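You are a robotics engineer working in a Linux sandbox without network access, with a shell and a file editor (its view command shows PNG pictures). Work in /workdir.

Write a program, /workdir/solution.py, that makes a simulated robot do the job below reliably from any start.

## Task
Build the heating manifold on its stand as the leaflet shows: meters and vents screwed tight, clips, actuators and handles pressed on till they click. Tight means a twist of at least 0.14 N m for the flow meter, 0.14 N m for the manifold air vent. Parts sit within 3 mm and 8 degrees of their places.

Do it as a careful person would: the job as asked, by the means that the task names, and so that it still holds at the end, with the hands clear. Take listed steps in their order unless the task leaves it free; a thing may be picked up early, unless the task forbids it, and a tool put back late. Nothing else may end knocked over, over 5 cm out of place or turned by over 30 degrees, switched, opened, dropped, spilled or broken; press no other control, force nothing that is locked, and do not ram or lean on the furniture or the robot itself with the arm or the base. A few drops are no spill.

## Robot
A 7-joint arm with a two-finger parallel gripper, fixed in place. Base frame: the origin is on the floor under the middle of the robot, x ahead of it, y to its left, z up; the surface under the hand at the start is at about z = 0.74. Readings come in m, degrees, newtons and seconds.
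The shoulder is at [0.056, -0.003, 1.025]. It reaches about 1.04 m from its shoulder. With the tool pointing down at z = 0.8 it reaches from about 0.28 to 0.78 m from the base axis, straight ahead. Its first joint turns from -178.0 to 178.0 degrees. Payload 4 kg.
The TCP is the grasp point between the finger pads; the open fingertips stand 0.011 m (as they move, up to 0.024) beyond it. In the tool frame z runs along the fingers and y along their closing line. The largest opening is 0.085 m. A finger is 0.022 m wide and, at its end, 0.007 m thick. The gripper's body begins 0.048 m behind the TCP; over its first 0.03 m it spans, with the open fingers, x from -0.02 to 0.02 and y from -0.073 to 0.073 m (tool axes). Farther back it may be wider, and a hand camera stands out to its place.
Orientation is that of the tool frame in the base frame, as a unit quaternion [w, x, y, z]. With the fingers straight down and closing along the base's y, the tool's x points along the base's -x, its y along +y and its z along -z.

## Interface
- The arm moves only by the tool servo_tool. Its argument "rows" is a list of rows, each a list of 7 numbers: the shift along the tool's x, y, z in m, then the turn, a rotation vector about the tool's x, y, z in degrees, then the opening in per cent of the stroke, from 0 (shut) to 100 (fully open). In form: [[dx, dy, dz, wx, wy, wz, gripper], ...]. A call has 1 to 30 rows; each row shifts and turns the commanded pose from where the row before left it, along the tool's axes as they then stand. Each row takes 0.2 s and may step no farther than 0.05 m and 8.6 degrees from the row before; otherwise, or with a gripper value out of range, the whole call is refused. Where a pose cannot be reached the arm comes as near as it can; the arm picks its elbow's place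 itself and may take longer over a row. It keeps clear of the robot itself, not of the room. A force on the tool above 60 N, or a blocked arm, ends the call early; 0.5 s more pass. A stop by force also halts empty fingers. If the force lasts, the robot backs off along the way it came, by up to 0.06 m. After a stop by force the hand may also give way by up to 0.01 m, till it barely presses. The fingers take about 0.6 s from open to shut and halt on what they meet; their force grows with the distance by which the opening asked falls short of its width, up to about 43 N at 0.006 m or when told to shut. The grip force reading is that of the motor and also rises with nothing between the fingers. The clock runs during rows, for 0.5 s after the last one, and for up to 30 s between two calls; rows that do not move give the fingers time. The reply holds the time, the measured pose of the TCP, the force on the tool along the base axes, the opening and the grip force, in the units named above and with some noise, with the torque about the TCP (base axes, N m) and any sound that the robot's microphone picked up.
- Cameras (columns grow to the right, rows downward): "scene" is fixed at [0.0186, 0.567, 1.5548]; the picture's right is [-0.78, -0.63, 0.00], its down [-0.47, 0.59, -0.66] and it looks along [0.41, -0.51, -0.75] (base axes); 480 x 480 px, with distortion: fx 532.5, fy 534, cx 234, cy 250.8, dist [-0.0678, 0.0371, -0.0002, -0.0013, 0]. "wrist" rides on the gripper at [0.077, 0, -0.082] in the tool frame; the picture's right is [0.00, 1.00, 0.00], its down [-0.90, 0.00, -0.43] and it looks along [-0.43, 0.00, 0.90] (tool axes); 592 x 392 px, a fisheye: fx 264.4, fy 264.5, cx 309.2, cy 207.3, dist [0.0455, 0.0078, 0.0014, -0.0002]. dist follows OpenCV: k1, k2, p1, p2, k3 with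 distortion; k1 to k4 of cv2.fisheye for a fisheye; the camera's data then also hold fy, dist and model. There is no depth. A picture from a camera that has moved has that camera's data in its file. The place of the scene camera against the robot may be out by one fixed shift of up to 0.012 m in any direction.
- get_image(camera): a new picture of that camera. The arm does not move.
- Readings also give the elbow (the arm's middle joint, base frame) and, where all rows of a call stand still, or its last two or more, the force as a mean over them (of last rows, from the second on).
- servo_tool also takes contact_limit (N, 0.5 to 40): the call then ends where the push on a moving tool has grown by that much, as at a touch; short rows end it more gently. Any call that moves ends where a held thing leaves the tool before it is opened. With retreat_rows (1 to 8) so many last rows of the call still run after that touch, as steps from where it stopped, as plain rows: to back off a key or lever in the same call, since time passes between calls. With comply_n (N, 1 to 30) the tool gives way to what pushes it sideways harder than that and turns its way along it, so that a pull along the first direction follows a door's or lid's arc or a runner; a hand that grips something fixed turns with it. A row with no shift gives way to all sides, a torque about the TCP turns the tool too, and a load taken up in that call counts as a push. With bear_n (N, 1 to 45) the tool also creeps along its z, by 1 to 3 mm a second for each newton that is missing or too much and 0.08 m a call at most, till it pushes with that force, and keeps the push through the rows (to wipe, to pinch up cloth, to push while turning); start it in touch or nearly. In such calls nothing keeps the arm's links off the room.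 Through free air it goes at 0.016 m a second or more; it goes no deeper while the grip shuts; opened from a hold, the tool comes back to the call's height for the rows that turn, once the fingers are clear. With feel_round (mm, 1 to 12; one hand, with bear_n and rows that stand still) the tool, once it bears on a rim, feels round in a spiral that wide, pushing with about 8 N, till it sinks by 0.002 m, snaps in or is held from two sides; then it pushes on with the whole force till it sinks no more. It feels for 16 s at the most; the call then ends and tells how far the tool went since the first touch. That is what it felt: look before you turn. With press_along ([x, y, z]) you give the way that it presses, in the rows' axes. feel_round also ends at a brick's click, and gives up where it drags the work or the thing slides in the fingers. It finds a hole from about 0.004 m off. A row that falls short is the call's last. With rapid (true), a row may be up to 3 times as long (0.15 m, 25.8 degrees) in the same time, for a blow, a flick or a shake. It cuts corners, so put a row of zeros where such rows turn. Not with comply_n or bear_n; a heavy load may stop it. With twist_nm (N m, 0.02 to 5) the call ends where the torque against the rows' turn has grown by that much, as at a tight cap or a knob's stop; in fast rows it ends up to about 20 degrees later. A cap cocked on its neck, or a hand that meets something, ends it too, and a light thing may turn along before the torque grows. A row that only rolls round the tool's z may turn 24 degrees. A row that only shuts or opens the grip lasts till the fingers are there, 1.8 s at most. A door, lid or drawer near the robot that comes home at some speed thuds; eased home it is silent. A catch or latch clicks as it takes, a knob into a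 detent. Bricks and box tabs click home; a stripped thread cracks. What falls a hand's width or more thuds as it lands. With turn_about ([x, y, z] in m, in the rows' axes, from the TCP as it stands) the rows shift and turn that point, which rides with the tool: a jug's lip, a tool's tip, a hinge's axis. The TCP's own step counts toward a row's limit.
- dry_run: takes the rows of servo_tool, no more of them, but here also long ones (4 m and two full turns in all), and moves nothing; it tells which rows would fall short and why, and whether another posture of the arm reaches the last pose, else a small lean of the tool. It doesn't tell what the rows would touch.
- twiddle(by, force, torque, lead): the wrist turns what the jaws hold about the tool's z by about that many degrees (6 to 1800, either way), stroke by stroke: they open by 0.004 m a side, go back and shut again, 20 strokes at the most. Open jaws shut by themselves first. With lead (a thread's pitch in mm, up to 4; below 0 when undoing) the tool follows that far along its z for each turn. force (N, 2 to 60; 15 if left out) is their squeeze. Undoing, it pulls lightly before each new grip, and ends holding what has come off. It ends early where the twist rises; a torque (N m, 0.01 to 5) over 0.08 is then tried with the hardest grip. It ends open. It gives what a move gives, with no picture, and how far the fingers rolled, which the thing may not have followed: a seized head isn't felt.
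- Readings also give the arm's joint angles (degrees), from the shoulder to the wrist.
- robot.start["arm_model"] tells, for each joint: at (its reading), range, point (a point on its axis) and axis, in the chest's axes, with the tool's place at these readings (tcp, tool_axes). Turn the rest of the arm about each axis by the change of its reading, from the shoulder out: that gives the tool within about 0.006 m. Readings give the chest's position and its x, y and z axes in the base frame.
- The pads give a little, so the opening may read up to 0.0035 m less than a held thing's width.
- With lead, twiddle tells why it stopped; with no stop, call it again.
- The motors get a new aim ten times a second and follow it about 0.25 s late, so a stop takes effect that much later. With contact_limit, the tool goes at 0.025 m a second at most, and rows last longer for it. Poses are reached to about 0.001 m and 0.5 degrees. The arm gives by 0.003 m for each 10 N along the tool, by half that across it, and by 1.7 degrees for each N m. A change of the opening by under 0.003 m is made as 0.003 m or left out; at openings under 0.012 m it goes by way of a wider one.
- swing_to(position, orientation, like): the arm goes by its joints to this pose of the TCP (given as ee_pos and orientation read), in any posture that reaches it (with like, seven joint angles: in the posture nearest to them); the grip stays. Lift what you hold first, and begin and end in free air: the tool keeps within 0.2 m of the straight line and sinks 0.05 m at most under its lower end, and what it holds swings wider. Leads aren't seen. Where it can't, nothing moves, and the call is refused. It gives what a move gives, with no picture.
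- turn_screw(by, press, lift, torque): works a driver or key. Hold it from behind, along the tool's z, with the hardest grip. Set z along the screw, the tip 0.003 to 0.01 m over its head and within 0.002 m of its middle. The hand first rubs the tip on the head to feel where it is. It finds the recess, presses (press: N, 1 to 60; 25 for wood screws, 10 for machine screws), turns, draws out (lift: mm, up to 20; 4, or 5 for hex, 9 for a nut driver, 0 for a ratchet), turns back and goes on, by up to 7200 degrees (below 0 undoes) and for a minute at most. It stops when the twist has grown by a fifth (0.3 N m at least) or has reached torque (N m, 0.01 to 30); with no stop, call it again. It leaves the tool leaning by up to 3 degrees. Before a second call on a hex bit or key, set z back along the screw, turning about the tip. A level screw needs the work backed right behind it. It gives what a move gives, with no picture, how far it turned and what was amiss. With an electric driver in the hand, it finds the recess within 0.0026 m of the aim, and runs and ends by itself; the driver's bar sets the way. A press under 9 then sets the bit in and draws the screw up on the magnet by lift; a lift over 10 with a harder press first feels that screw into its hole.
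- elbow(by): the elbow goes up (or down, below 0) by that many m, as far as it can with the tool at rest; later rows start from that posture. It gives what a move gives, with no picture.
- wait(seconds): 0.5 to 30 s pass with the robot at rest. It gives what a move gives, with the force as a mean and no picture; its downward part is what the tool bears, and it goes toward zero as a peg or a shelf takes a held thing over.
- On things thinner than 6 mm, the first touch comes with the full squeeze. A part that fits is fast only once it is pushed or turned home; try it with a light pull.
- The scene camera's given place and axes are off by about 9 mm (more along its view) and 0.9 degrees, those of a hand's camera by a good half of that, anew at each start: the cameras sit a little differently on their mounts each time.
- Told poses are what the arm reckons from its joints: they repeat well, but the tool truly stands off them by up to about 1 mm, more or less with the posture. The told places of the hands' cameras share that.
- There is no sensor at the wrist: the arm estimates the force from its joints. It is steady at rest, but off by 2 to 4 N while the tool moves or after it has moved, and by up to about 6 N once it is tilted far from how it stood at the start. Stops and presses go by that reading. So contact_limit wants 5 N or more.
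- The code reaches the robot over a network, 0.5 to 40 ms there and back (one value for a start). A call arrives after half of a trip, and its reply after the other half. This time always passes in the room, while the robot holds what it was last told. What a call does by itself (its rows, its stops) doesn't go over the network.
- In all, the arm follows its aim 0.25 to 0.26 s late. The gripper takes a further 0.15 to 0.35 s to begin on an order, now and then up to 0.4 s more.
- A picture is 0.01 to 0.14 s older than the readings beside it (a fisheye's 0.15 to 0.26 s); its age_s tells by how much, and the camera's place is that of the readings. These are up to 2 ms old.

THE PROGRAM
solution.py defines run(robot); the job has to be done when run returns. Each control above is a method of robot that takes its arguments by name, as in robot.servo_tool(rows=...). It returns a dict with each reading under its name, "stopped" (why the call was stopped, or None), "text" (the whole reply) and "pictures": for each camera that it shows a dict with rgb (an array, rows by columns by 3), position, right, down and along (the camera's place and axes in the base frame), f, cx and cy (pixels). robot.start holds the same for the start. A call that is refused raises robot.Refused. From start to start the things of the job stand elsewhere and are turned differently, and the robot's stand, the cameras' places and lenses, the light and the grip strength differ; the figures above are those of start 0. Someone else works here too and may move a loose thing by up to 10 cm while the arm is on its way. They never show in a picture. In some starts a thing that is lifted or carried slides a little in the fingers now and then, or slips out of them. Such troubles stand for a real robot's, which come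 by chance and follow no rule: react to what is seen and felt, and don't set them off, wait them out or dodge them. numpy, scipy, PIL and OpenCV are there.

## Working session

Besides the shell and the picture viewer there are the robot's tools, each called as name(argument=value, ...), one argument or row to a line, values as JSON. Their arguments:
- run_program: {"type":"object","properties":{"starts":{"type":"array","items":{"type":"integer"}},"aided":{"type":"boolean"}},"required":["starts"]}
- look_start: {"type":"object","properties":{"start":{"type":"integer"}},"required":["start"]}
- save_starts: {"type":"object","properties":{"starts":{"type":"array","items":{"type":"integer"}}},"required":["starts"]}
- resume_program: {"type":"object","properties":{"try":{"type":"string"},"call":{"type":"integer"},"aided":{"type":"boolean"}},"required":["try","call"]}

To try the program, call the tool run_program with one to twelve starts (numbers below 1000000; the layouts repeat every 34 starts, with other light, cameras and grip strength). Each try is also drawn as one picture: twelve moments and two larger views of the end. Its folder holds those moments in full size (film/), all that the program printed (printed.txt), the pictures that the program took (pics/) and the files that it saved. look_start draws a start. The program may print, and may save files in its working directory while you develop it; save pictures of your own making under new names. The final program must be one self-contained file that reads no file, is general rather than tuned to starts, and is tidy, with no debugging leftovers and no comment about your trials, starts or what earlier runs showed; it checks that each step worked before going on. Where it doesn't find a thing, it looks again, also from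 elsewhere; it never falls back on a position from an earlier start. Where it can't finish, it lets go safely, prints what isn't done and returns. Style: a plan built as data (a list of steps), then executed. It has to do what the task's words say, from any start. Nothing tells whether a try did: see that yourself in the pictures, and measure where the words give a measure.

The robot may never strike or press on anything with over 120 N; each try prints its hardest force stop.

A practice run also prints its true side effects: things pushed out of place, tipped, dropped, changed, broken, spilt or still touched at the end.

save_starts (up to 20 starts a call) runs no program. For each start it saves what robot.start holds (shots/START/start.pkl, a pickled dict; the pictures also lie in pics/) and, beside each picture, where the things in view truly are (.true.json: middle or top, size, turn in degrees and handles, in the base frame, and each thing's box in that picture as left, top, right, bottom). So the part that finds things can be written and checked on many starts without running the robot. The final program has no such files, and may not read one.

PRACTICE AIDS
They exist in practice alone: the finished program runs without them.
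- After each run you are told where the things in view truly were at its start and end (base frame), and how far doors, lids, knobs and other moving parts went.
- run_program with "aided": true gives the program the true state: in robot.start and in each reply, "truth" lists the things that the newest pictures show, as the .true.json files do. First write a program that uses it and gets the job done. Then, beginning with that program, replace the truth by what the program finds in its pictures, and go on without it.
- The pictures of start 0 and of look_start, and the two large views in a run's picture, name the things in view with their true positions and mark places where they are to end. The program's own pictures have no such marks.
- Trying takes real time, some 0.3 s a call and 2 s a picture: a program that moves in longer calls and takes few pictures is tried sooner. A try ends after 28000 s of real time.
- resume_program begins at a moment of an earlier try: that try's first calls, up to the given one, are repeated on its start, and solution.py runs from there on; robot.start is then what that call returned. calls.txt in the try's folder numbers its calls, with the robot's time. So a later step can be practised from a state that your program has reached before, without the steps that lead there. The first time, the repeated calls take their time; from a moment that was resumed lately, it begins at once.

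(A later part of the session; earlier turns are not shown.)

```bash
cd /workdir && ls dev src && wc -l src/* && cat dev/mk.sh dev/fin.sh
```

```text
[29 Dec 16:55] Run 031 (12 starts, 2 h): programs run IN MY SANDBOX -> 7 died of OOM (4 GB). Must cut memory (<250MB each). Results: 21 ok; 2 (return bar reversed), 6 (far clip), 7 (red handle lost), 9 (clips unpickable) failed.
[29 Dec] fixed: memory 300MB, bar flip (BAR_ENDS), duplicates, no hub grip (wedges on finger), push replaces drag. Batch 032 = 0,1,2,4,5,6,7,8,9; dev/mon.sh = memory monitor; dev/slips.py, dev/tr.py (truth per pic), dev/sv.py+t3 (offline survey test), dev/ex.py
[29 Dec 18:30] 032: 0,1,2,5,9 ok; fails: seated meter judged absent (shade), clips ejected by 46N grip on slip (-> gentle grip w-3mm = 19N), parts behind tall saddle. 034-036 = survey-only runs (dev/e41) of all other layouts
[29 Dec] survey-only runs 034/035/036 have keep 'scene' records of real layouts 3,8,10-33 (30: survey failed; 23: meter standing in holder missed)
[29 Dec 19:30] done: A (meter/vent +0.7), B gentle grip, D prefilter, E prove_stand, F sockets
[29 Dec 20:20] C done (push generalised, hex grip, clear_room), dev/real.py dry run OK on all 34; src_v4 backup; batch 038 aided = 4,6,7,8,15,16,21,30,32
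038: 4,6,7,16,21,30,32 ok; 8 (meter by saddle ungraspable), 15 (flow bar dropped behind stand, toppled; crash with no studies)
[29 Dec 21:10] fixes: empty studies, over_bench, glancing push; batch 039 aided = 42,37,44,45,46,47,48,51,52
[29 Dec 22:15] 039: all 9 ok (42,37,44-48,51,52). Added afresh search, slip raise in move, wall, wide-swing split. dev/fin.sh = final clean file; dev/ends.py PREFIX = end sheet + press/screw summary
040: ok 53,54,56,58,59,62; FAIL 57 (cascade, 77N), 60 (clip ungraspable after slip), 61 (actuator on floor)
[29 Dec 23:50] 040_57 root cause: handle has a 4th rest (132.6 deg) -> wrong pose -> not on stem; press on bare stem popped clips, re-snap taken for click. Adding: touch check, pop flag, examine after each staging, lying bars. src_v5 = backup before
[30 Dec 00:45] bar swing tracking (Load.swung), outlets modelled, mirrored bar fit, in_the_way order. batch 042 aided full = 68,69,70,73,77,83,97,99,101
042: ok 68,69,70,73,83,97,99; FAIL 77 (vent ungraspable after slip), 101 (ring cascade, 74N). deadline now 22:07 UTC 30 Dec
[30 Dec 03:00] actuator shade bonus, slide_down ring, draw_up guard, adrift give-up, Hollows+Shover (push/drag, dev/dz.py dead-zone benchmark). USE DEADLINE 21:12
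dev:
arm0.py
ba.py
base.py
d1.py
d2.py
d3.py
data.py
dims.py
dz.py
dz2.py
e1.py
e2.py
e3.py
e4.py
e40.py
e41.py
e5.py
e50.py
e51.py
e6.py
e7.py
ed.py
ends.py
ex.py
fin.sh
hv.py
ih.py
ih2.py
ih3.py
ih4.py
kin.py
lg.sh
lib.py
lq.sh
mem.py
mk.sh
mon.sh
motion.py
off.py
p1.py
p2.py
p3.py
proxy.py
real.py
s1.py
s2.py
s3.py
s4.py
seat.py
sh.py
slip2.py
slips.py
sv.py
t1.py
t10.py
t11.py
t12.py
t13.py
t14.py
t15.py
t16.py
t17.py
t18.py
t19.py
t2.py
t20.py
t21.py
t22.py
t23.py
t24.py
t25.py
t26.py
t27.py
t28.py
t29.py
t3.py
t30.py
t31.py
t32.py
t4.py
t5.py
t6.py
t7.py
t8.py
t9.py
tools.py
top.py
tp.py
tr.py
x0.py
x1.py
x2.py

src:
a_geom.py
b_parts.py
c_vision.py
d_arm.py
e_plan.py
f_find.py
g_scene.py
h_hand.py
i_job.py
   212 src/a_geom.py
   162 src/b_parts.py
   196 src/c_vision.py
   391 src/d_arm.py
   263 src/e_plan.py
   305 src/f_find.py
   261 src/g_scene.py
   348 src/h_hand.py
   270 src/i_job.py
  2408 total
#!/bin/bash
# mk.sh [devfile] | mk.sh RUNPREFIX NDONE
cd /workdir
if [ -n "$2" ]; then cat src/[a-z]_*.py dev/proxy.py > solution.py; echo "RESUME=('$1',$2)" >> solution.py
else cat src/[a-z]_*.py dev/proxy.py ${1:+dev/$1.py} > solution.py; fi
(cd tmp; python3 -c "import sys; sys.path.insert(0,'..'); import solution")
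#!/bin/bash
# fin.sh: the clean, final solution.py
cd /workdir; cat src/[a-z]_*.py | grep -v '# DBG$' > solution.py
(cd tmp; python3 -c "import sys; sys.path.insert(0,'..'); import solution"); grep -n -w -e log -e keep -e DBG -e Proxy solution.py | grep -v -e np.log -e 'keep\b[^(]' -e 'keep$' -e 'log lightness' -e 'log of' -e 'log likel'; wc -l solution.py
```

```bash
cd /workdir && dev/mk.sh && (time ./py -m dev.real 0 1) 2>&1 | tail -20; wc -c src/*
```

```text
0 [] done 19 moves 35 deg 11386 53s {'ASIDE actuator ': 1}
1 [] done 19 moves 34 deg 11495 43s {}

real	1m38.255s
user	1m37.337s
sys	0m0.482s
  9409 src/a_geom.py
  7898 src/b_parts.py
 10174 src/c_vision.py
 21164 src/d_arm.py
 14231 src/e_plan.py
 17716 src/f_find.py
 15297 src/g_scene.py
 18064 src/h_hand.py
 14154 src/i_job.py
128107 total
```

```bash
cd /workdir && cat src/i_job.py
```

```text
# ---------------------------------------------------------------- the job

@dataclass(eq=False)
class Step:
    """One part to mount: on what and where, from how high it is lowered and how high it may then stand (mm), how it is fixed."""
    kind: Kind
    on: Kind
    place: np.ndarray
    lead_in: float
    proud: float
    fix: object = None


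PLAN = [
    [Step(BARS[c], STAND, at(0, BAR_Y[c], BAR_Z[c]), 45, 4) for c in BARS],
    [Step(CLIP, bar, at(x, 0, -11) @ turn(Z, 90), 38, 5, Hand.press) for bar in BARS.values() for x in (-SADDLE_X, SADDLE_X)],
    [Step(HANDLES[c], BARS[c], at(STEM_X, 0, 23), 18, 6, Hand.press) for c in BARS],
    [Step(METER, BARS["red"], at(x, 0, 16), 22, 8, Hand.screw) for x in PORTS_X],
    [Step(RING, BARS["red"], at(x, 0, 40), 48, 4) for x in PORTS_X],
    [Step(VENT, bar, at(VENT_X, 0, 16), 22, 8, Hand.screw) for bar in BARS.values()],
    [Step(ACTUATOR, BARS["blue"], at(x, 0, 19), 18, 5, Hand.press) for x in PORTS_X],
]
STEPS = [step for stage in PLAN for step in stage]
TRIES = 6
ON_TUBE = 33 * MM                       # a ring that stops lower than this over its seat is round the meter's tube


class Job:
    def __init__(self, robot):
        self.arm = Arm(robot)
        self.scene = Scene(self.arm)
        self.hand = Hand(self.arm, self.scene)
        self.done = {}

    def base(self, step):
        return next((thing for thing in self.scene.all(step.on) if not thing.loose), None)

    def seat(self, step):
        base = self.base(step)
        return (base.T if base else self.seat(next(other for other in STEPS if other.kind is step.on))) @ step.place

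    def seated(self, step, thing):
        """Whether a part stands on the seat of a step."""
        kind, seat = step.kind, self.seat(step)
        offs = [apply(T, kind.shape.corners) - apply(seat, kind.shape.corners)
                for T in spins_of(kind, respun(kind, levelled(kind, thing.T), seat))]
        return any(np.abs(off[:, :2]).max() < 3 * MM and -3 * MM < off[:, 2].min() and off[:, 2].max() < step.proud * MM for off in offs)

    def free_seats(self):
        return [Thing(step.kind, self.seat(step)) for step in STEPS if step not in self.done and self.base(step)]

    def loose(self, *kinds):
        return [thing for thing in self.scene.things if thing.loose and thing.kind in kinds]

    def terrain_when_built(self, *without):
        return Terrain(self.scene.bodies(*without) + [(step.kind.shape, self.seat(step)) for step in STEPS], self.scene.mishaps)

    def put_aside(self, thing):
        """Take a part to a free spot. Returns whether that could be done."""
        scene = self.scene
        for looked in (False, True):
            thing.T, terrain = levelled(thing.kind, thing.T), scene.terrain(thing)
            move = thing in scene.things and move_aside(thing, scene.stand.T, self.terrain_when_built(thing), terrain=terrain)
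            if not move or np.abs(move.T - thing.T)[:3, 3].max() < 0.03:
                return False
            if not looked:
                scene.examine(thing.centre, thing)
        log('ASIDE', thing.kind.name, np.round(thing.centre / MM), np.round(move.T[:3, 3] / MM))  # DBG
        self.hand.shift_thing(thing, move)
        return True

    def shut_in(self, thing):
        """Whether a part lies where the manifold would make it hard to pick up."""
        if thing not in self.scene.things or np.linalg.norm(thing.centre - self.scene.stand.centre) > 0.25:
            return False
        thing.T = levelled(thing.kind, thing.T)
        now, later = (min([grasp.cost for grasp in grasps(thing, terrain, thing.T, most=2)], default=np.inf)
                      for terrain in (self.scene.terrain(thing), self.terrain_when_built(thing, *self.loose(*BARS.values()))))
        log('  room', thing.kind.name, np.round((inverse(self.scene.stand.T) @ thing.T)[:3, 3] / MM), round(now, 1), round(later, 1))  # DBG
        return later > min(now + 2.5, 8)

    def clear_room(self):
        """Move the parts that the manifold would shut in."""
        for _ in range(4):
            moved = [self.attempt(self.move_away, thing) for thing in self.loose(*SMALL_PARTS) if self.shut_in(thing)]
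            if all(result is False for result in moved):
                return

    def move_away(self, thing):
        return self.put_aside(thing) or self.push_aside(thing)

    def next_move(self, step, thing):
        """The next move of a part toward its seat, and whether it ends there."""
        thing.T, seat, terrain = levelled(thing.kind, thing.T), self.seat(step), self.scene.terrain(thing)
        move = move_to_seat(thing, seat, terrain)
        return move or move_toward_seat(thing, seat, self.scene.stand.T, terrain), move is not None

    def push_aside(self, thing):
        """Push a part to where it lies more handily. Returns whether that could be done."""
        scene, thing.tries = self.scene, 0
        for looked in (False, True):
            movable = thing in self.loose(*SMALL_PARTS) and thing.on_bench
            shove = movable and Shover(thing, scene.terrain(thing), scene.terrain()).toward_room(scene.stand.T)
            if not shove:
                return False
            if not looked:
                scene.examine(thing.centre, thing)
        log('PUSH', thing.kind.name, np.round(thing.centre / MM), shove.opening, np.round(shove.way / MM), int(lean_of(shove.first)), np.round((shove.at_part - shove.first)[:3, 3] / MM))  # DBG
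        self.hand.shove(thing, shove)
        scene.examine(thing.centre, thing)
        return True

    def make_room(self, thing):
        """Move a thing that can't be taken as it lies, or one next to it. Returns whether that could be done."""
        near = [other for other in self.loose(*SMALL_PARTS) if np.linalg.norm(other.centre - thing.centre) < 0.1]
        near.sort(key=lambda other: np.linalg.norm(other.centre - thing.centre))
        return any(map(self.put_aside, near)) or any(map(self.push_aside, near))

    def in_the_way(self, step):
        """The other loose parts that lie on the seat of a step; of the bars, also one that lies beneath it."""
        skin = apply(self.seat(step), step.kind.shape.skin(6))
        return [thing for thing in self.loose(*SMALL_PARTS, *BARS.values()) if thing.kind is not step.kind and (
            Terrain([thing.body]).under(skin, 2) > (skin[:, 2] - MM if thing.kind in SMALL_PARTS else BENCH + MM)).any()]

    def clear_seat(self, step):
        for thing in self.in_the_way(step):
            if not self.put_aside(thing) and thing in self.scene.things and thing.kind in SMALL_PARTS:
                raise Setback(f"the place of the {step.kind.name} is not free")

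    def choose(self, step):
        """The part for a step that is nearest to its seat and can be picked up, if any can."""
        scene, seat = self.scene, self.seat(step)
        if not self.loose(step.kind):
            scene.search_for(step.kind, np.r_[seat[:2, 3], BENCH], self.free_seats())
        parts = sorted(self.loose(step.kind), key=lambda thing: np.linalg.norm(thing.centre - seat[:3, 3]))
        if not parts:
            scene.enough[step.kind] = 0.65 * scene.enough.get(step.kind, SURE)
            raise Setback(f"no {step.kind.name} is found")
        return next((thing for thing in parts if len(parts) == 1 or self.seated(step, thing) or self.next_move(step, thing)[0]), parts[0])

    def get_ready(self, step):
        """Move a part till one more move takes it to its seat, with a close look before each. Returns it and that move.

        One that stands on the seat needs no move, unless it has been tried in vain as it stands."""
        scene, thing = self.scene, None
        for _ in range(10):
            thing = thing if thing in scene.things else self.choose(step)
            scene.examine(thing.centre, thing, thing.kind.shape.radius)
            if thing not in scene.things or thing.tries >= 2 and self.push_aside(thing):
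                continue
            move, last = (None, True) if not thing.tries and self.seated(step, thing) else self.next_move(step, thing)
            thing.tries += bool(move or last)
            log('MOVE', thing.kind.name, last, *(['cost %.1f' % move.cost, 'lean', int(lean_of(thing.T @ move.grasp.G)), int(lean_of(move.T @ move.grasp.G)), 'w', round(move.grasp.width / MM), np.round(thing.centre / MM), int(angle(thing.T[:3, 2], Z)), np.round(move.T[:3, 3] / MM)] if move else ['NONE']))  # DBG
            if last:
                return thing, move
            if move:
                self.hand.shift_thing(thing, move)
            elif not self.make_room(thing):
                break
        raise Setback(f"no {step.kind.name} can be brought to its place")

    def fit_on(self, step, move):
        """Lower the part in the hand onto its seat, aiming anew if it does not go on."""
        hand, spin, height = self.hand, inverse(self.seat(step)) @ move.T, step.lead_in * MM
        for again in range(3):
            view = hand.carry(self.seat(step) @ spin, move.joints, height)
            seat, self.arm.heard = self.scene.refitted(self.base(step), view, hand.load) @ step.place @ spin, ""
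            over = hand.lower_to(seat, height, 0.008)
            if step.kind is RING and step.proud * MM < over < ON_TUBE:
                if hand.slide_down(seat):
                    return
                break
            if over > step.proud * MM and again and step.on is not STAND:
                over -= hand.feel_in()
                log('  felt', round(over / MM, 1))  # DBG
            if -6 * MM < over < step.proud * MM:
                return hand.let_go(shift(z=max(over, 0)) @ seat)
            hand.draw_up(height - over + 0.01, 20 if step.on is STAND else 12, 3 * MM)
        raise Setback(f"the {step.kind.name} does not go on")

    def mount(self, step):
        """Set a part on and fix it. Till it is fixed it counts as loose, so that a later try may take it off again."""
        self.clear_seat(step)
        thing, move = self.get_ready(step)
        self.arm.heard = ""
        try:
            if move:
                self.hand.pick(thing, move.grasp)
                self.fit_on(step, move)
                thing.tries = 0
        except Stuck:
            if np.linalg.norm(thing.centre - apply(self.seat(step), step.kind.shape.centre)) > step.proud * MM:
                raise
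            self.arm.heard = "snap"         # it has taken hold on its seat already
        if step.fix:
            step.fix(self.hand, thing)
        thing.T, thing.loose = shift(z=(self.seat(step) - thing.T)[2, 3]) @ thing.T, False
        self.done[step] = thing
        self.scene.view()  # DBG
        log('DONE', step.kind.name, STEPS.index(step), 'resume', self.arm.robot.n - 1)  # DBG
        keep('scene', [(x.kind.name, x.kind.shape.radius, x.T, x.loose) for x in self.scene.things], self.scene.mount, {STEPS.index(s): self.scene.things.index(self.done[s]) for s in self.done}, self.arm.robot.n - 1)  # DBG

    def check_bars(self):
        """Measure how the bars sit, and make room for the next steps. A bar that does not sit right is to be mounted anew."""
        scene = self.scene
        studies = [scene.study(view) for view in scene.measure_manifold()]
        for step in [step for step in PLAN[0] if step in self.done]:
            now = scene.rejudged(self.done[step], studies)
            log('  bar', round(now.sure, 2), np.round((inverse(self.seat(step)) @ now.T)[:3, 3] / MM, 1), round(angle(now.T[:3, 0], self.seat(step)[:3, 0]), 1), round(angle(now.T[:3, 2], Z), 1), self.seated(step, now))  # DBG
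            if now.sure < GONE or not self.seated(step, now):
                self.done.pop(step).loose = True
        if not self.adrift():
            if scene.missing():
                scene.search_bench()
            self.clear_room()

    def adrift(self):
        """The parts that were fitted to a bar which has since left its saddles."""
        return [step for step in self.done if not self.base(step)]

    def check_clips(self):
        """Something has popped: press the clips once more. One that is gone is to be mounted anew."""
        for step in [step for step in self.done if step.kind is CLIP]:
            self.arm.heard = ""
            if not self.hand.bear_down(self.done[step]):
                self.scene.forget(self.done.pop(step))
        self.arm.popped = False

    def attempt(self, action, *arguments):
        """What an action returns, or None after a setback."""
        try:
            return action(*arguments)
        except TROUBLES as setback:
            print("Setback:", setback)
            log('SETBACK', setback, '' if isinstance(setback, Setback) else 'BUG ' + __import__('traceback').format_exc())  # DBG
        for _ in range(3):
            with contextlib.suppress(*TROUBLES):
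                return self.hand.recover(self.free_seats())

    def due(self):
        """The steps that are left of the first unfinished stage."""
        return next(filter(None, ([step for step in stage if step not in self.done] for stage in PLAN)), [])

    def build(self):
        self.scene.survey()
        self.clear_room()
        tries = dict.fromkeys(STEPS, 0)
        while not self.adrift() and (steps := [step for step in self.due() if tries[step] < 2 * TRIES]):
            step = min(steps, key=lambda step: (tries[step] // TRIES, len(self.in_the_way(step))))
            tries[step] += 1
            self.attempt(self.mount, step)
            if popped := self.arm.popped:
                self.attempt(self.check_clips)
            if popped or step in PLAN[0] and any(other is not step for other in self.done):
                self.attempt(self.check_bars)


def run(robot):
    robot = Proxy(robot)  # DBG
    job = Job(robot)
    try:
        job.build()
        job.hand.stand_clear()
    except TROUBLES as setback:
        print("Given up:", setback)
        log('GIVEN UP', __import__('traceback').format_exc())  # DBG
    left = [step.kind.name for step in STEPS if step not in job.done or step in job.adrift()]
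    print("Not done: " + ", ".join(left) if left else "The manifold is built.")
```

run_program(
  starts=[105,108,110,111,117,125,128,129,135],
  aided=true,
)

```text
start 105: the program ran to its end; ended at 2881 s after 1558 calls; force stops 0; side effects: none; picture: runs/044_start105/film.png
truly, at the start (base frame, m): flow bar middle [0.335, 0.142, 0.782], turned -90.0 degrees; return bar middle [0.335, -0.238, 0.782], turned -90.0 degrees; red lock ring middle [0.535, 0.243, 0.747], turned -87.0 degrees; red lock ring middle [0.395, 0.444, 0.747], turned -52.0 degrees; red lock ring middle [0.273, 0.042, 0.747], turned -9.0 degrees; saddle clip middle [0.348, 0.358, 0.748], turned -46.0 degrees; saddle clip middle [0.553, 0.4, 0.748], turned -95.0 degrees; saddle clip middle [0.466, -0.422, 0.748], turned -103.0 degrees; saddle clip middle [0.258, -0.172, 0.748], turned -162.0 degrees; flow meter middle [0.66, 0.129, 0.751], turned -3.0 degrees; valve actuator middle [0.619, -0.364, 0.76], turned -2.0 degrees; flow meter middle [0.675, 0.061, 0.751], turned -81.0 degrees; valve actuator middle [0.688, 0.001, 0.76], turned -82.0 degrees; flow meter middle [0.489, 0.148, 0.751], turned 124.0 degrees; valve actuator middle [0.586, -0.248, 0.76], turned 1.0 degrees; manifold air vent middle [0.723, 0.213, 0.754], turned 65.0 degrees
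truly, at the end (base frame, m): flow bar middle [0.569, -0.043, 0.857], turned -90.0 degrees; return bar middle [0.48, -0.043, 0.802], turned -90.0 degrees; red lock ring middle [0.57, 0.001, 0.909], turned -111.0 degrees; red lock ring middle [0.57, -0.1, 0.909], turned -114.0 degrees; red lock ring middle [0.57, -0.049, 0.909], turned -39.0 degrees; saddle clip middle [0.57, -0.138, 0.869], turned 90.0 degrees; saddle clip middle [0.57, 0.038, 0.869], turned 90.0 degrees; saddle clip middle [0.48, -0.138, 0.814], turned -90.0 degrees; saddle clip middle [0.48, 0.038, 0.814], turned -90.0 degrees; flow meter middle [0.569, -0.049, 0.91], turned 166.0 degrees; valve actuator middle [0.48, -0.1, 0.851], turned -67.0 degrees; flow meter middle [0.569, 0.001, 0.91], turned 3.0 degrees; valve actuator middle [0.48, 0.0, 0.851], turned -90.0 degrees; flow meter middle [0.569, -0.099, 0.91], turned 171.0 degrees; valve actuator middle [0.48, -0.05, 0.851], turned -99.0 degrees; manifold air vent middle [0.569, -0.177, 0.907], turned -129.0 degrees
The manifold is built.

start 108: the program ran to its end; ended at 2958 s after 1645 calls; force stops 0; side effects: none; picture: runs/044_start108/film.png
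truly, at the start (base frame, m): flow bar middle [0.335, 0.092, 0.782], turned -90.0 degrees; return bar middle [0.4, -0.236, 0.776], turned -120.0 degrees; red lock ring middle [0.49, 0.04, 0.747], turned 111.0 degrees; red lock ring middle [0.386, 0.364, 0.747], turned -86.0 degrees; red lock ring middle [0.413, 0.064, 0.747], turned -147.0 degrees; saddle clip middle [0.529, 0.284, 0.748], turned 90.0 degrees; saddle clip middle [0.361, 0.307, 0.748], turned 88.0 degrees; saddle clip middle [0.731, -0.368, 0.748], turned 141.0 degrees; saddle clip middle [0.411, -0.017, 0.748], turned 84.0 degrees; flow meter middle [0.717, 0.267, 0.751], turned -45.0 degrees; valve actuator middle [0.564, -0.276, 0.76], turned -134.0 degrees; flow meter middle [0.661, 0.035, 0.751], turned -59.0 degrees; valve actuator middle [0.412, -0.516, 0.76], turned 91.0 degrees; flow meter middle [0.652, 0.275, 0.751], turned -174.0 degrees; valve actuator middle [0.664, -0.246, 0.76], turned -91.0 degrees; manifold air vent middle [0.427, 0.323, 0.754], turned -161.0 degrees
truly, at the end (base frame, m): flow bar middle [0.57, -0.093, 0.857], turned -90.0 degrees; return bar middle [0.48, -0.093, 0.802], turned -90.0 degrees; red lock ring middle [0.569, -0.099, 0.909], turned 84.0 degrees; red lock ring middle [0.57, -0.149, 0.909], turned -151.0 degrees; red lock ring middle [0.569, -0.049, 0.909], turned -107.0 degrees; saddle clip middle [0.48, -0.188, 0.814], turned -90.0 degrees; saddle clip middle [0.57, -0.012, 0.869], turned -90.0 degrees; saddle clip middle [0.57, -0.188, 0.869], turned 90.0 degrees; saddle clip middle [0.48, -0.012, 0.814], turned 90.0 degrees; flow meter middle [0.57, -0.149, 0.91], turned 173.0 degrees; valve actuator middle [0.48, -0.049, 0.851], turned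 -90.0 degrees; flow meter middle [0.57, -0.049, 0.91], turned 6.0 degrees; valve actuator middle [0.48, -0.149, 0.851], turned -120.0 degrees; flow meter middle [0.57, -0.099, 0.91], turned 172.0 degrees; valve actuator middle [0.48, -0.099, 0.851], turned -119.0 degrees; manifold air vent middle [0.57, -0.227, 0.907], turned -131.0 degrees
The manifold is built.

start 110: the program ran to its end; ended at 3726 s after 2124 calls; force stops 0; side effects: none; picture: runs/044_start110/film.png
truly, at the start (base frame, m): flow bar middle [0.435, 0.292, 0.782], turned -90.0 degrees; return bar middle [0.435, -0.088, 0.782], turned -90.0 degrees; red lock ring middle [0.432, 0.101, 0.747], turned 4.0 degrees; red lock ring middle [0.498, 0.194, 0.747], turned 41.0 degrees; red lock ring middle [0.676, 0.237, 0.747], turned -63.0 degrees; saddle clip middle [0.777, 0.386, 0.748], turned 6.0 degrees; saddle clip middle [0.526, 0.393, 0.748], turned 99.0 degrees; saddle clip middle [0.543, -0.056, 0.748], turned 5.0 degrees; saddle clip middle [0.509, 0.116, 0.748], turned -15.0 degrees; flow meter middle [0.566, 0.287, 0.751], turned -121.0 degrees; valve actuator middle [0.876, -0.225, 0.76], turned -35.0 degrees; flow meter middle [0.718, 0.174, 0.755], turned -52.0 degrees; valve actuator middle [0.646, -0.322, 0.76], turned 163.0 degrees; flow meter middle [0.74, 0.482, 0.751], turned -97.0 degrees; valve actuator middle [0.72, -0.201, 0.76], turned 17.0 degrees; manifold air vent middle [0.661, 0.571, 0.754], turned -4.0 degrees
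truly, at the end (base frame, m): flow bar middle [0.67, 0.107, 0.857], turned -90.0 degrees; return bar middle [0.58, 0.108, 0.802], turned -90.0 degrees; red lock ring middle [0.67, 0.1, 0.909], turned -3.0 degrees; red lock ring middle [0.669, 0.151, 0.909], turned 32.0 degrees; red lock ring middle [0.67, 0.05, 0.909], turned -112.0 degrees; saddle clip middle [0.58, 0.188, 0.814], turned -90.0 degrees; saddle clip middle [0.67, 0.188, 0.869], turned -90.0 degrees; saddle clip middle [0.58, 0.012, 0.814], turned 90.0 degrees; saddle clip middle [0.67, 0.012, 0.869], turned 90.0 degrees; flow meter middle [0.669, 0.151, 0.91], turned 40.0 degrees; valve actuator middle [0.58, 0.051, 0.851], turned 123.0 degrees; flow meter middle [0.67, 0.051, 0.91], turned -179.0 degrees; valve actuator middle [0.58, 0.101, 0.851], turned 76.0 degrees; flow meter middle [0.67, 0.101, 0.91], turned 172.0 degrees; valve actuator middle [0.58, 0.151, 0.851], turned -52.0 degrees; manifold air vent middle [0.67, -0.027, 0.907], turned -99.0 degrees
Setback: the held thing left the tool; the commanded pose is now the measured one
Setback: the fingers did not close well on the saddle clip
Setback: the saddle clip does not click
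Setback: the flow meter is not where it was
Setback: the flow meter is not where it was
Setback: the held thing left the tool; the commanded pose is now the measured one
The manifold is built.

start 111: the program ran to its end; ended at 2927 s after 1602 calls; force stops 0; side effects: none; picture: runs/044_start111/film.png
truly, at the start (base frame, m): flow bar middle [0.335, 0.242, 0.782], turned -90.0 degrees; return bar middle [0.425, 0.003, 0.782], turned -162.0 degrees; red lock ring middle [0.281, 0.208, 0.747], turned -82.0 degrees; red lock ring middle [0.665, 0.265, 0.747], turned 167.0 degrees; red lock ring middle [0.267, 0.282, 0.747], turned 133.0 degrees; saddle clip middle [0.407, 0.481, 0.748], turned 8.0 degrees; saddle clip middle [0.411, 0.166, 0.748], turned -95.0 degrees; saddle clip middle [0.629, 0.066, 0.748], turned -179.0 degrees; saddle clip middle [0.604, -0.293, 0.748], turned 137.0 degrees; flow meter middle [0.522, 0.279, 0.751], turned -146.0 degrees; valve actuator middle [0.599, -0.194, 0.76], turned -24.0 degrees; flow meter middle [0.669, 0.152, 0.751], turned 54.0 degrees; valve actuator middle [0.343, -0.304, 0.76], turned -126.0 degrees; flow meter middle [0.68, 0.053, 0.751], turned 12.0 degrees; valve actuator middle [0.448, -0.149, 0.76], turned 84.0 degrees; manifold air vent middle [0.428, 0.245, 0.754], turned -138.0 degrees
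truly, at the end (base frame, m): flow bar middle [0.57, 0.056, 0.857], turned -90.0 degrees; return bar middle [0.48, 0.057, 0.802], turned -90.0 degrees; red lock ring middle [0.57, 0.05, 0.909], turned -138.0 degrees; red lock ring middle [0.569, 0.1, 0.909], turned -78.0 degrees; red lock ring middle [0.57, 0.0, 0.909], turned 123.0 degrees; saddle clip middle [0.57, 0.138, 0.869], turned -90.0 degrees; saddle clip middle [0.48, 0.138, 0.814], turned -90.0 degrees; saddle clip middle [0.48, -0.038, 0.814], turned -90.0 degrees; saddle clip middle [0.57, -0.038, 0.869], turned -90.0 degrees; flow meter middle [0.57, 0.0, 0.91], turned -175.0 degrees; valve actuator middle [0.48, 0.05, 0.851], turned -98.0 degrees; flow meter middle [0.569, 0.1, 0.91], turned 16.0 degrees; valve actuator middle [0.48, 0.0, 0.851], turned -75.0 degrees; flow meter middle [0.57, 0.05, 0.91], turned -157.0 degrees; valve actuator middle [0.48, 0.1, 0.851], turned -83.0 degrees; manifold air vent middle [0.479, -0.078, 0.852], turned -84.0 degrees
The manifold is built.

start 117: the program ran to its end; ended at 3264 s after 1801 calls; force stops 0; side effects: none; picture: runs/044_start117/film.png
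truly, at the start (base frame, m): flow bar middle [0.285, 0.492, 0.782], turned -90.0 degrees; return bar middle [0.529, -0.004, 0.776], turned -8.0 degrees; red lock ring middle [0.649, 0.423, 0.747], turned 75.0 degrees; red lock ring middle [0.603, 0.664, 0.747], turned -103.0 degrees; red lock ring middle [0.341, 0.599, 0.747], turned -59.0 degrees; saddle clip middle [0.644, 0.271, 0.748], turned 80.0 degrees; saddle clip middle [0.241, 0.619, 0.748], turned -2.0 degrees; saddle clip middle [0.466, -0.099, 0.748], turned 47.0 degrees; saddle clip middle [0.54, -0.139, 0.748], turned 164.0 degrees; flow meter middle [0.507, 0.783, 0.751], turned 149.0 degrees; valve actuator middle [0.523, 0.084, 0.76], turned 2.0 degrees; flow meter middle [0.331, 0.706, 0.751], turned 179.0 degrees; valve actuator middle [0.594, 0.35, 0.76], turned 170.0 degrees; flow meter middle [0.576, 0.471, 0.751], turned -159.0 degrees; valve actuator middle [0.444, -0.202, 0.76], turned 81.0 degrees; manifold air vent middle [0.463, 0.528, 0.754], turned 158.0 degrees
truly, at the end (base frame, m): flow bar middle [0.52, 0.306, 0.857], turned -90.0 degrees; return bar middle [0.43, 0.307, 0.802], turned -90.0 degrees; red lock ring middle [0.52, 0.35, 0.909], turned 111.0 degrees; red lock ring middle [0.519, 0.25, 0.909], turned 128.0 degrees; red lock ring middle [0.52, 0.299, 0.909], turned -129.0 degrees; saddle clip middle [0.43, 0.388, 0.814], turned -90.0 degrees; saddle clip middle [0.52, 0.388, 0.869], turned -90.0 degrees; saddle clip middle [0.43, 0.212, 0.814], turned -90.0 degrees; saddle clip middle [0.52, 0.212, 0.869], turned 90.0 degrees; flow meter middle [0.52, 0.25, 0.91], turned -165.0 degrees; valve actuator middle [0.43, 0.301, 0.851], turned -30.0 degrees; flow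 meter middle [0.52, 0.35, 0.91], turned -148.0 degrees; valve actuator middle [0.43, 0.351, 0.851], turned -37.0 degrees; flow meter middle [0.52, 0.3, 0.91], turned -147.0 degrees; valve actuator middle [0.43, 0.251, 0.851], turned 123.0 degrees; manifold air vent middle [0.519, 0.172, 0.907], turned -5.0 degrees
Setback: the held thing left the tool; the commanded pose is now the measured one
Setback: the held thing left the tool; the commanded pose is now the measured one
Setback: stopped in row 4: the held thing left the tool; the commanded pose is now the measured one
The manifold is built.

start 125: the program ran to its end; ended at 3251 s after 1783 calls; force stops 0; side effects: none; picture: runs/044_start125/film.png
truly, at the start (base frame, m): flow bar middle [0.335, 0.192, 0.782], turned -90.0 degrees; return bar middle [0.335, -0.188, 0.782], turned -90.0 degrees; red lock ring middle [0.401, 0.387, 0.747], turned -166.0 degrees; red lock ring middle [0.418, 0.201, 0.747], turned -59.0 degrees; red lock ring middle [0.694, 0.163, 0.747], turned 36.0 degrees; saddle clip middle [0.283, 0.133, 0.748], turned 17.0 degrees; saddle clip middle [0.522, 0.449, 0.748], turned 117.0 degrees; saddle clip middle [0.59, -0.423, 0.748], turned -23.0 degrees; saddle clip middle [0.474, -0.16, 0.748], turned 96.0 degrees; flow meter middle [0.506, 0.165, 0.751], turned 78.0 degrees; valve actuator middle [0.412, -0.089, 0.76], turned -77.0 degrees; flow meter middle [0.341, 0.423, 0.751], turned 160.0 degrees; valve actuator middle [0.331, -0.454, 0.76], turned -160.0 degrees; flow meter middle [0.464, 0.345, 0.776], turned -57.0 degrees; valve actuator middle [0.664, -0.132, 0.76], turned -169.0 degrees; manifold air vent middle [0.512, 0.367, 0.754],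 turned 105.0 degrees
truly, at the end (base frame, m): flow bar middle [0.57, 0.007, 0.857], turned -90.0 degrees; return bar middle [0.48, 0.007, 0.802], turned -90.0 degrees; red lock ring middle [0.57, -0.05, 0.909], turned 134.0 degrees; red lock ring middle [0.57, 0.001, 0.909], turned -87.0 degrees; red lock ring middle [0.57, 0.052, 0.909], turned -16.0 degrees; saddle clip middle [0.48, 0.088, 0.814], turned 90.0 degrees; saddle clip middle [0.57, 0.088, 0.869], turned -90.0 degrees; saddle clip middle [0.57, -0.088, 0.869], turned -90.0 degrees; saddle clip middle [0.48, -0.088, 0.814], turned -90.0 degrees; flow meter middle [0.57, 0.051, 0.91], turned 3.0 degrees; valve actuator middle [0.48, 0.05, 0.851], turned -68.0 degrees; flow meter middle [0.57, 0.001, 0.91], turned -179.0 degrees; valve actuator middle [0.48, -0.05, 0.851], turned -105.0 degrees; flow meter middle [0.57, -0.049, 0.91], turned -104.0 degrees; valve actuator middle [0.48, 0.0, 0.851], turned -52.0 degrees; manifold air vent middle [0.571, -0.127, 0.907], turned -100.0 degrees
Setback: the flow meter is not where it was
Setback: the actuator is not where it was
The manifold is built.

start 128: the program ran to its end; ended at 2933 s after 1605 calls; force stops 0; side effects: none; picture: runs/044_start128/film.png
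truly, at the start (base frame, m): flow bar middle [0.285, 0.092, 0.782], turned -90.0 degrees; return bar middle [0.285, -0.288, 0.782], turned -90.0 degrees; red lock ring middle [0.578, -0.033, 0.747], turned 116.0 degrees; red lock ring middle [0.372, 0.353, 0.747], turned 12.0 degrees; red lock ring middle [0.702, 0.144, 0.747], turned 4.0 degrees; saddle clip middle [0.502, 0.187, 0.748], turned -167.0 degrees; saddle clip middle [0.224, 0.134, 0.748], turned 41.0 degrees; saddle clip middle [0.514, -0.451, 0.748], turned 32.0 degrees; saddle clip middle [0.659, -0.538, 0.748], turned 76.0 degrees; flow meter middle [0.372, 0.097, 0.751], turned -68.0 degrees; valve actuator middle [0.515, -0.256, 0.76], turned -180.0 degrees; flow meter middle [0.482, 0.314, 0.751], turned -150.0 degrees; valve actuator middle [0.319, -0.527, 0.76], turned -163.0 degrees; flow meter middle [0.537, 0.034, 0.754], turned 43.0 degrees; valve actuator middle [0.392, -0.421, 0.76], turned -46.0 degrees; manifold air vent middle [0.504, 0.099, 0.754], turned 135.0 degrees
truly, at the end (base frame, m): flow bar middle [0.52, -0.093, 0.857], turned -90.0 degrees; return bar middle [0.43, -0.093, 0.802], turned -90.0 degrees; red lock ring middle [0.52, -0.05, 0.909], turned 105.0 degrees; red lock ring middle [0.52, -0.15, 0.909], turned 14.0 degrees; red lock ring middle [0.52, -0.1, 0.909], turned -53.0 degrees; saddle clip middle [0.43, -0.012, 0.814], turned 90.0 degrees; saddle clip middle [0.52, -0.012, 0.869], turned 90.0 degrees; saddle clip middle [0.43, -0.188, 0.814], turned 90.0 degrees; saddle clip middle [0.52, -0.188, 0.869], turned 90.0 degrees; flow meter middle [0.52, -0.049, 0.91], turned 156.0 degrees; valve actuator middle [0.43, -0.05, 0.851], turned 176.0 degrees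; flow meter middle [0.52, -0.149, 0.91], turned 170.0 degrees; valve actuator middle [0.43, -0.15, 0.851], turned -105.0 degrees; flow meter middle [0.52, -0.099, 0.91], turned 170.0 degrees; valve actuator middle [0.43, -0.1, 0.851], turned -114.0 degrees; manifold air vent middle [0.431, -0.228, 0.852], turned -57.0 degrees
Setback: the held thing left the tool; the commanded pose is now the measured one
The manifold is built.

start 129: the program ran to its end; ended at 3653 s after 2041 calls; force stops 0; side effects: none; picture: runs/044_start129/film.png
truly, at the start (base frame, m): flow bar middle [0.243, 0.372, 0.782], turned -45.0 degrees; return bar middle [0.512, 0.104, 0.782], turned -45.0 degrees; red lock ring middle [0.354, 0.393, 0.747], turned -40.0 degrees; red lock ring middle [0.21, 0.516, 0.747], turned 160.0 degrees; red lock ring middle [0.461, 0.617, 0.747], turned -16.0 degrees; saddle clip middle [0.077, 0.48, 0.748], turned -35.0 degrees; saddle clip middle [0.093, 0.642, 0.748], turned -56.0 degrees; saddle clip middle [0.724, 0.183, 0.748], turned 40.0 degrees; saddle clip middle [0.392, 0.231, 0.748], turned 134.0 degrees; flow meter middle [0.403, 0.644, 0.751], turned -84.0 degrees; valve actuator middle [0.632, 0.268, 0.76], turned -85.0 degrees; flow meter middle [0.358, 0.483, 0.751], turned 76.0 degrees; valve actuator middle [0.46, 0.276, 0.76], turned -49.0 degrees; flow meter middle [0.54, 0.549, 0.751], turned -150.0 degrees; valve actuator middle [0.773, 0.073, 0.76], turned 11.0 degrees; manifold air vent middle [0.324, 0.767, 0.754], turned -38.0 degrees
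truly, at the end (base frame, m): flow bar middle [0.54, 0.407, 0.857], turned -45.0 degrees; return bar middle [0.476, 0.344, 0.802], turned -45.0 degrees; red lock ring middle [0.508, 0.438, 0.909], turned -63.0 degrees; red lock ring middle [0.579, 0.367, 0.909], turned -105.0 degrees; red lock ring middle [0.545, 0.402, 0.909], turned -24.0 degrees; saddle clip middle [0.482, 0.465, 0.869], turned -45.0 degrees; saddle clip middle [0.607, 0.341, 0.869], turned -45.0 degrees; saddle clip middle [0.543, 0.277, 0.814], turned -45.0 degrees; saddle clip middle [0.419, 0.402, 0.814], turned -45.0 degrees; flow meter middle [0.58, 0.367, 0.91], turned 141.0 degrees; valve actuator middle [0.481, 0.34, 0.851], turned -30.0 degrees; flow meter middle [0.544, 0.402, 0.91], turned -150.0 degrees; valve actuator middle [0.445, 0.375, 0.851], turned -84.0 degrees; flow meter middle [0.509, 0.438, 0.91], turned 66.0 degrees; valve actuator middle [0.516, 0.304, 0.851], turned 129.0 degrees; manifold air vent middle [0.635, 0.312, 0.907], turned -79.0 degrees
Setback: the held thing left the tool; the commanded pose is now the measured one
Setback: the saddle clip does not click
Setback: something is in the way on the bench
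Setback: stopped in row 4: the held thing left the tool; the commanded pose is now the measured one
Setback: stopped in row 4: the held thing left the tool; the commanded pose is now the measured one
The manifold is built.

start 135: the program ran to its end; ended at 2916 s after 1610 calls; force stops 0; side effects: none; picture: runs/044_start135/film.png
truly, at the start (base frame, m): flow bar middle [0.208, 0.337, 0.782], turned -45.0 degrees; return bar middle [0.476, 0.068, 0.782], turned -45.0 degrees; red lock ring middle [0.376, 0.689, 0.747], turned -136.0 degrees; red lock ring middle [0.192, 0.437, 0.747], turned 142.0 degrees; red lock ring middle [0.038, 0.559, 0.747], turned -86.0 degrees; saddle clip middle [0.173, 0.669, 0.748], turned 26.0 degrees; saddle clip middle [0.533, 0.474, 0.748], turned -55.0 degrees; saddle clip middle [0.88, 0.111, 0.748], turned -133.0 degrees; saddle clip middle [0.777, 0.172, 0.748], turned 123.0 degrees; flow meter middle [0.416, 0.573, 0.751], turned 28.0 degrees; valve actuator middle [0.733, 0.081, 0.76], turned 72.0 degrees; flow meter middle [0.254, 0.467, 0.751], turned -12.0 degrees; valve actuator middle [0.556, 0.127, 0.76], turned -77.0 degrees; flow meter middle [0.6, 0.364, 0.751], turned -172.0 degrees; valve actuator middle [0.625, 0.202, 0.76], turned 165.0 degrees; manifold air vent middle [0.268, 0.704, 0.754], turned 159.0 degrees
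truly, at the end (base frame, m): flow bar middle [0.504, 0.372, 0.857], turned -45.0 degrees; return bar middle [0.441, 0.309, 0.802], turned -45.0 degrees; red lock ring middle [0.51, 0.368, 0.909], turned -160.0 degrees; red lock ring middle [0.475, 0.403, 0.909], turned 63.0 degrees; red lock ring middle [0.544, 0.332, 0.909], turned -141.0 degrees; saddle clip middle [0.447, 0.43, 0.869], turned -45.0 degrees; saddle clip middle [0.383, 0.366, 0.814], turned -45.0 degrees; saddle clip middle [0.571, 0.305, 0.869], turned -45.0 degrees; saddle clip middle [0.508, 0.242, 0.814], turned -45.0 degrees; flow meter middle [0.509, 0.368, 0.91], turned -165.0 degrees; valve actuator middle [0.481, 0.269, 0.851], turned -45.0 degrees; flow meter middle [0.544, 0.332, 0.91], turned -159.0 degrees; valve actuator middle [0.445, 0.304, 0.851], turned -30.0 degrees; flow meter middle [0.474, 0.403, 0.91], turned 47.0 degrees; valve actuator middle [0.41, 0.339, 0.851], turned -37.0 degrees; manifold air vent middle [0.599, 0.277, 0.907], turned -145.0 degrees
Setback: the air vent is not where it was
The manifold is built.
```

```bash
cd /workdir && cp -r src src_v8 && ./py dev/ends.py 044 2>&1 | tail -40; grep -l BUG runs/044_*/log.txt
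```

```text
044_start105 press 9 9 [-1.3, -1.4, -1.1, -1.4, -1.7, -1.4, -1.7, -1.7, -1.5] screw ['-2.3', '-3.1', '-2.4', '-3.3', '-2.3'] 5 heard {'snap   press saddle clip ', 'snap   press red handle ', 'snap ', 'snap   press actuator ', 'snap   press blue handle '}
044_start108 press 9 9 [-1.2, -1.2, -1.2, -0.6, -1.3, -1.7, -1.4, -1.5, -1.6] screw ['-4.6', '-4.4', '-5.2', '-3.2', '-4.2'] 5 heard {'snap   press saddle clip ', 'snap   press red handle ', 'snap ', 'snap   press actuator ', 'snap   press blue handle '}
044_start110 press 10 9 [-1.1, -1.4, -1.3, -0.6, -0.8, -1.3, -1.9, -1.8, -1.7, -1.7] screw ['-3.4', '-4.6', '-3.9', '-3.6', '-2.9'] 5 heard {'snap   press saddle clip ', 'snap   press red handle ', 'snap ', 'snap   press actuator ', 'snap   press blue handle '}
044_start111 press 9 9 [-1.9, -1.7, -1.7, -2.0, -2.1, -1.6, -1.8, -2.2, -1.9] screw ['-4.1', '-3.3', '-4.4', '-1.6', '-3.1'] 5 heard {'snap   press saddle clip ', 'snap   press red handle ', 'snap ', 'snap   press actuator ', 'snap   press blue handle '}
044_start117 press 9 9 [-1.4, -1.6, -1.2, -1.5, -1.4, -2.0, -1.8, -1.7, -2.4] screw ['-4.0', '-4.4', '-4.2', '-2.6', '-3.6'] 5 heard {'snap   press saddle clip ', 'snap   press red handle ', 'thud stopped', 'snap ', 'snapheard', 'snap   press blue handle ', 'snap   press actuator '}
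044_start125 press 9 9 [-1.2, -1.7, -1.2, -1.7, -1.8, -1.6, -2.0, -2.0, -1.6] screw ['-4.3', '-3.4', '-3.4', '-1.9', '-3.0'] 5 heard {'snap   press saddle clip ', 'snap   press red handle ', 'snap ', 'snap   press actuator ', 'snap   press blue handle '}
044_start128 press 9 9 [-1.4, -1.5, -0.8, -1.4, -1.7, -1.7, -1.4, -1.5, -1.6] screw ['-4.1', '-3.8', '-3.5', '-3.0', '-3.0'] 5 heard {'snap   press saddle clip ', 'snap   press red handle ', 'thud stopped', 'snap ', 'snap   press actuator ', 'snap   press blue handle '}
044_start129 press 10 9 [-1.3, -1.7, -1.7, -0.8, -1.2, -2.2, -1.5, -1.3, -1.7, -1.5] screw ['-5.0', '-3.3', '-5.4', '-3.9', '-3.5'] 5 heard {'snap   press saddle clip ', 'snap   press red handle ', 'snap ', 'snap   press actuator ', 'snap   press blue handle '}
044_start135 press 9 9 [-1.4, -1.0, -1.5, -1.2, -1.7, -1.2, -1.2, -1.5, -1.6] screw ['-2.1', '-2.8', '-2.8', '-2.3', '-2.7'] 5 heard {'snap   press saddle clip ', 'snap   press red handle ', 'snap ', 'snap   press actuator ', 'snap   press blue handle '}
```

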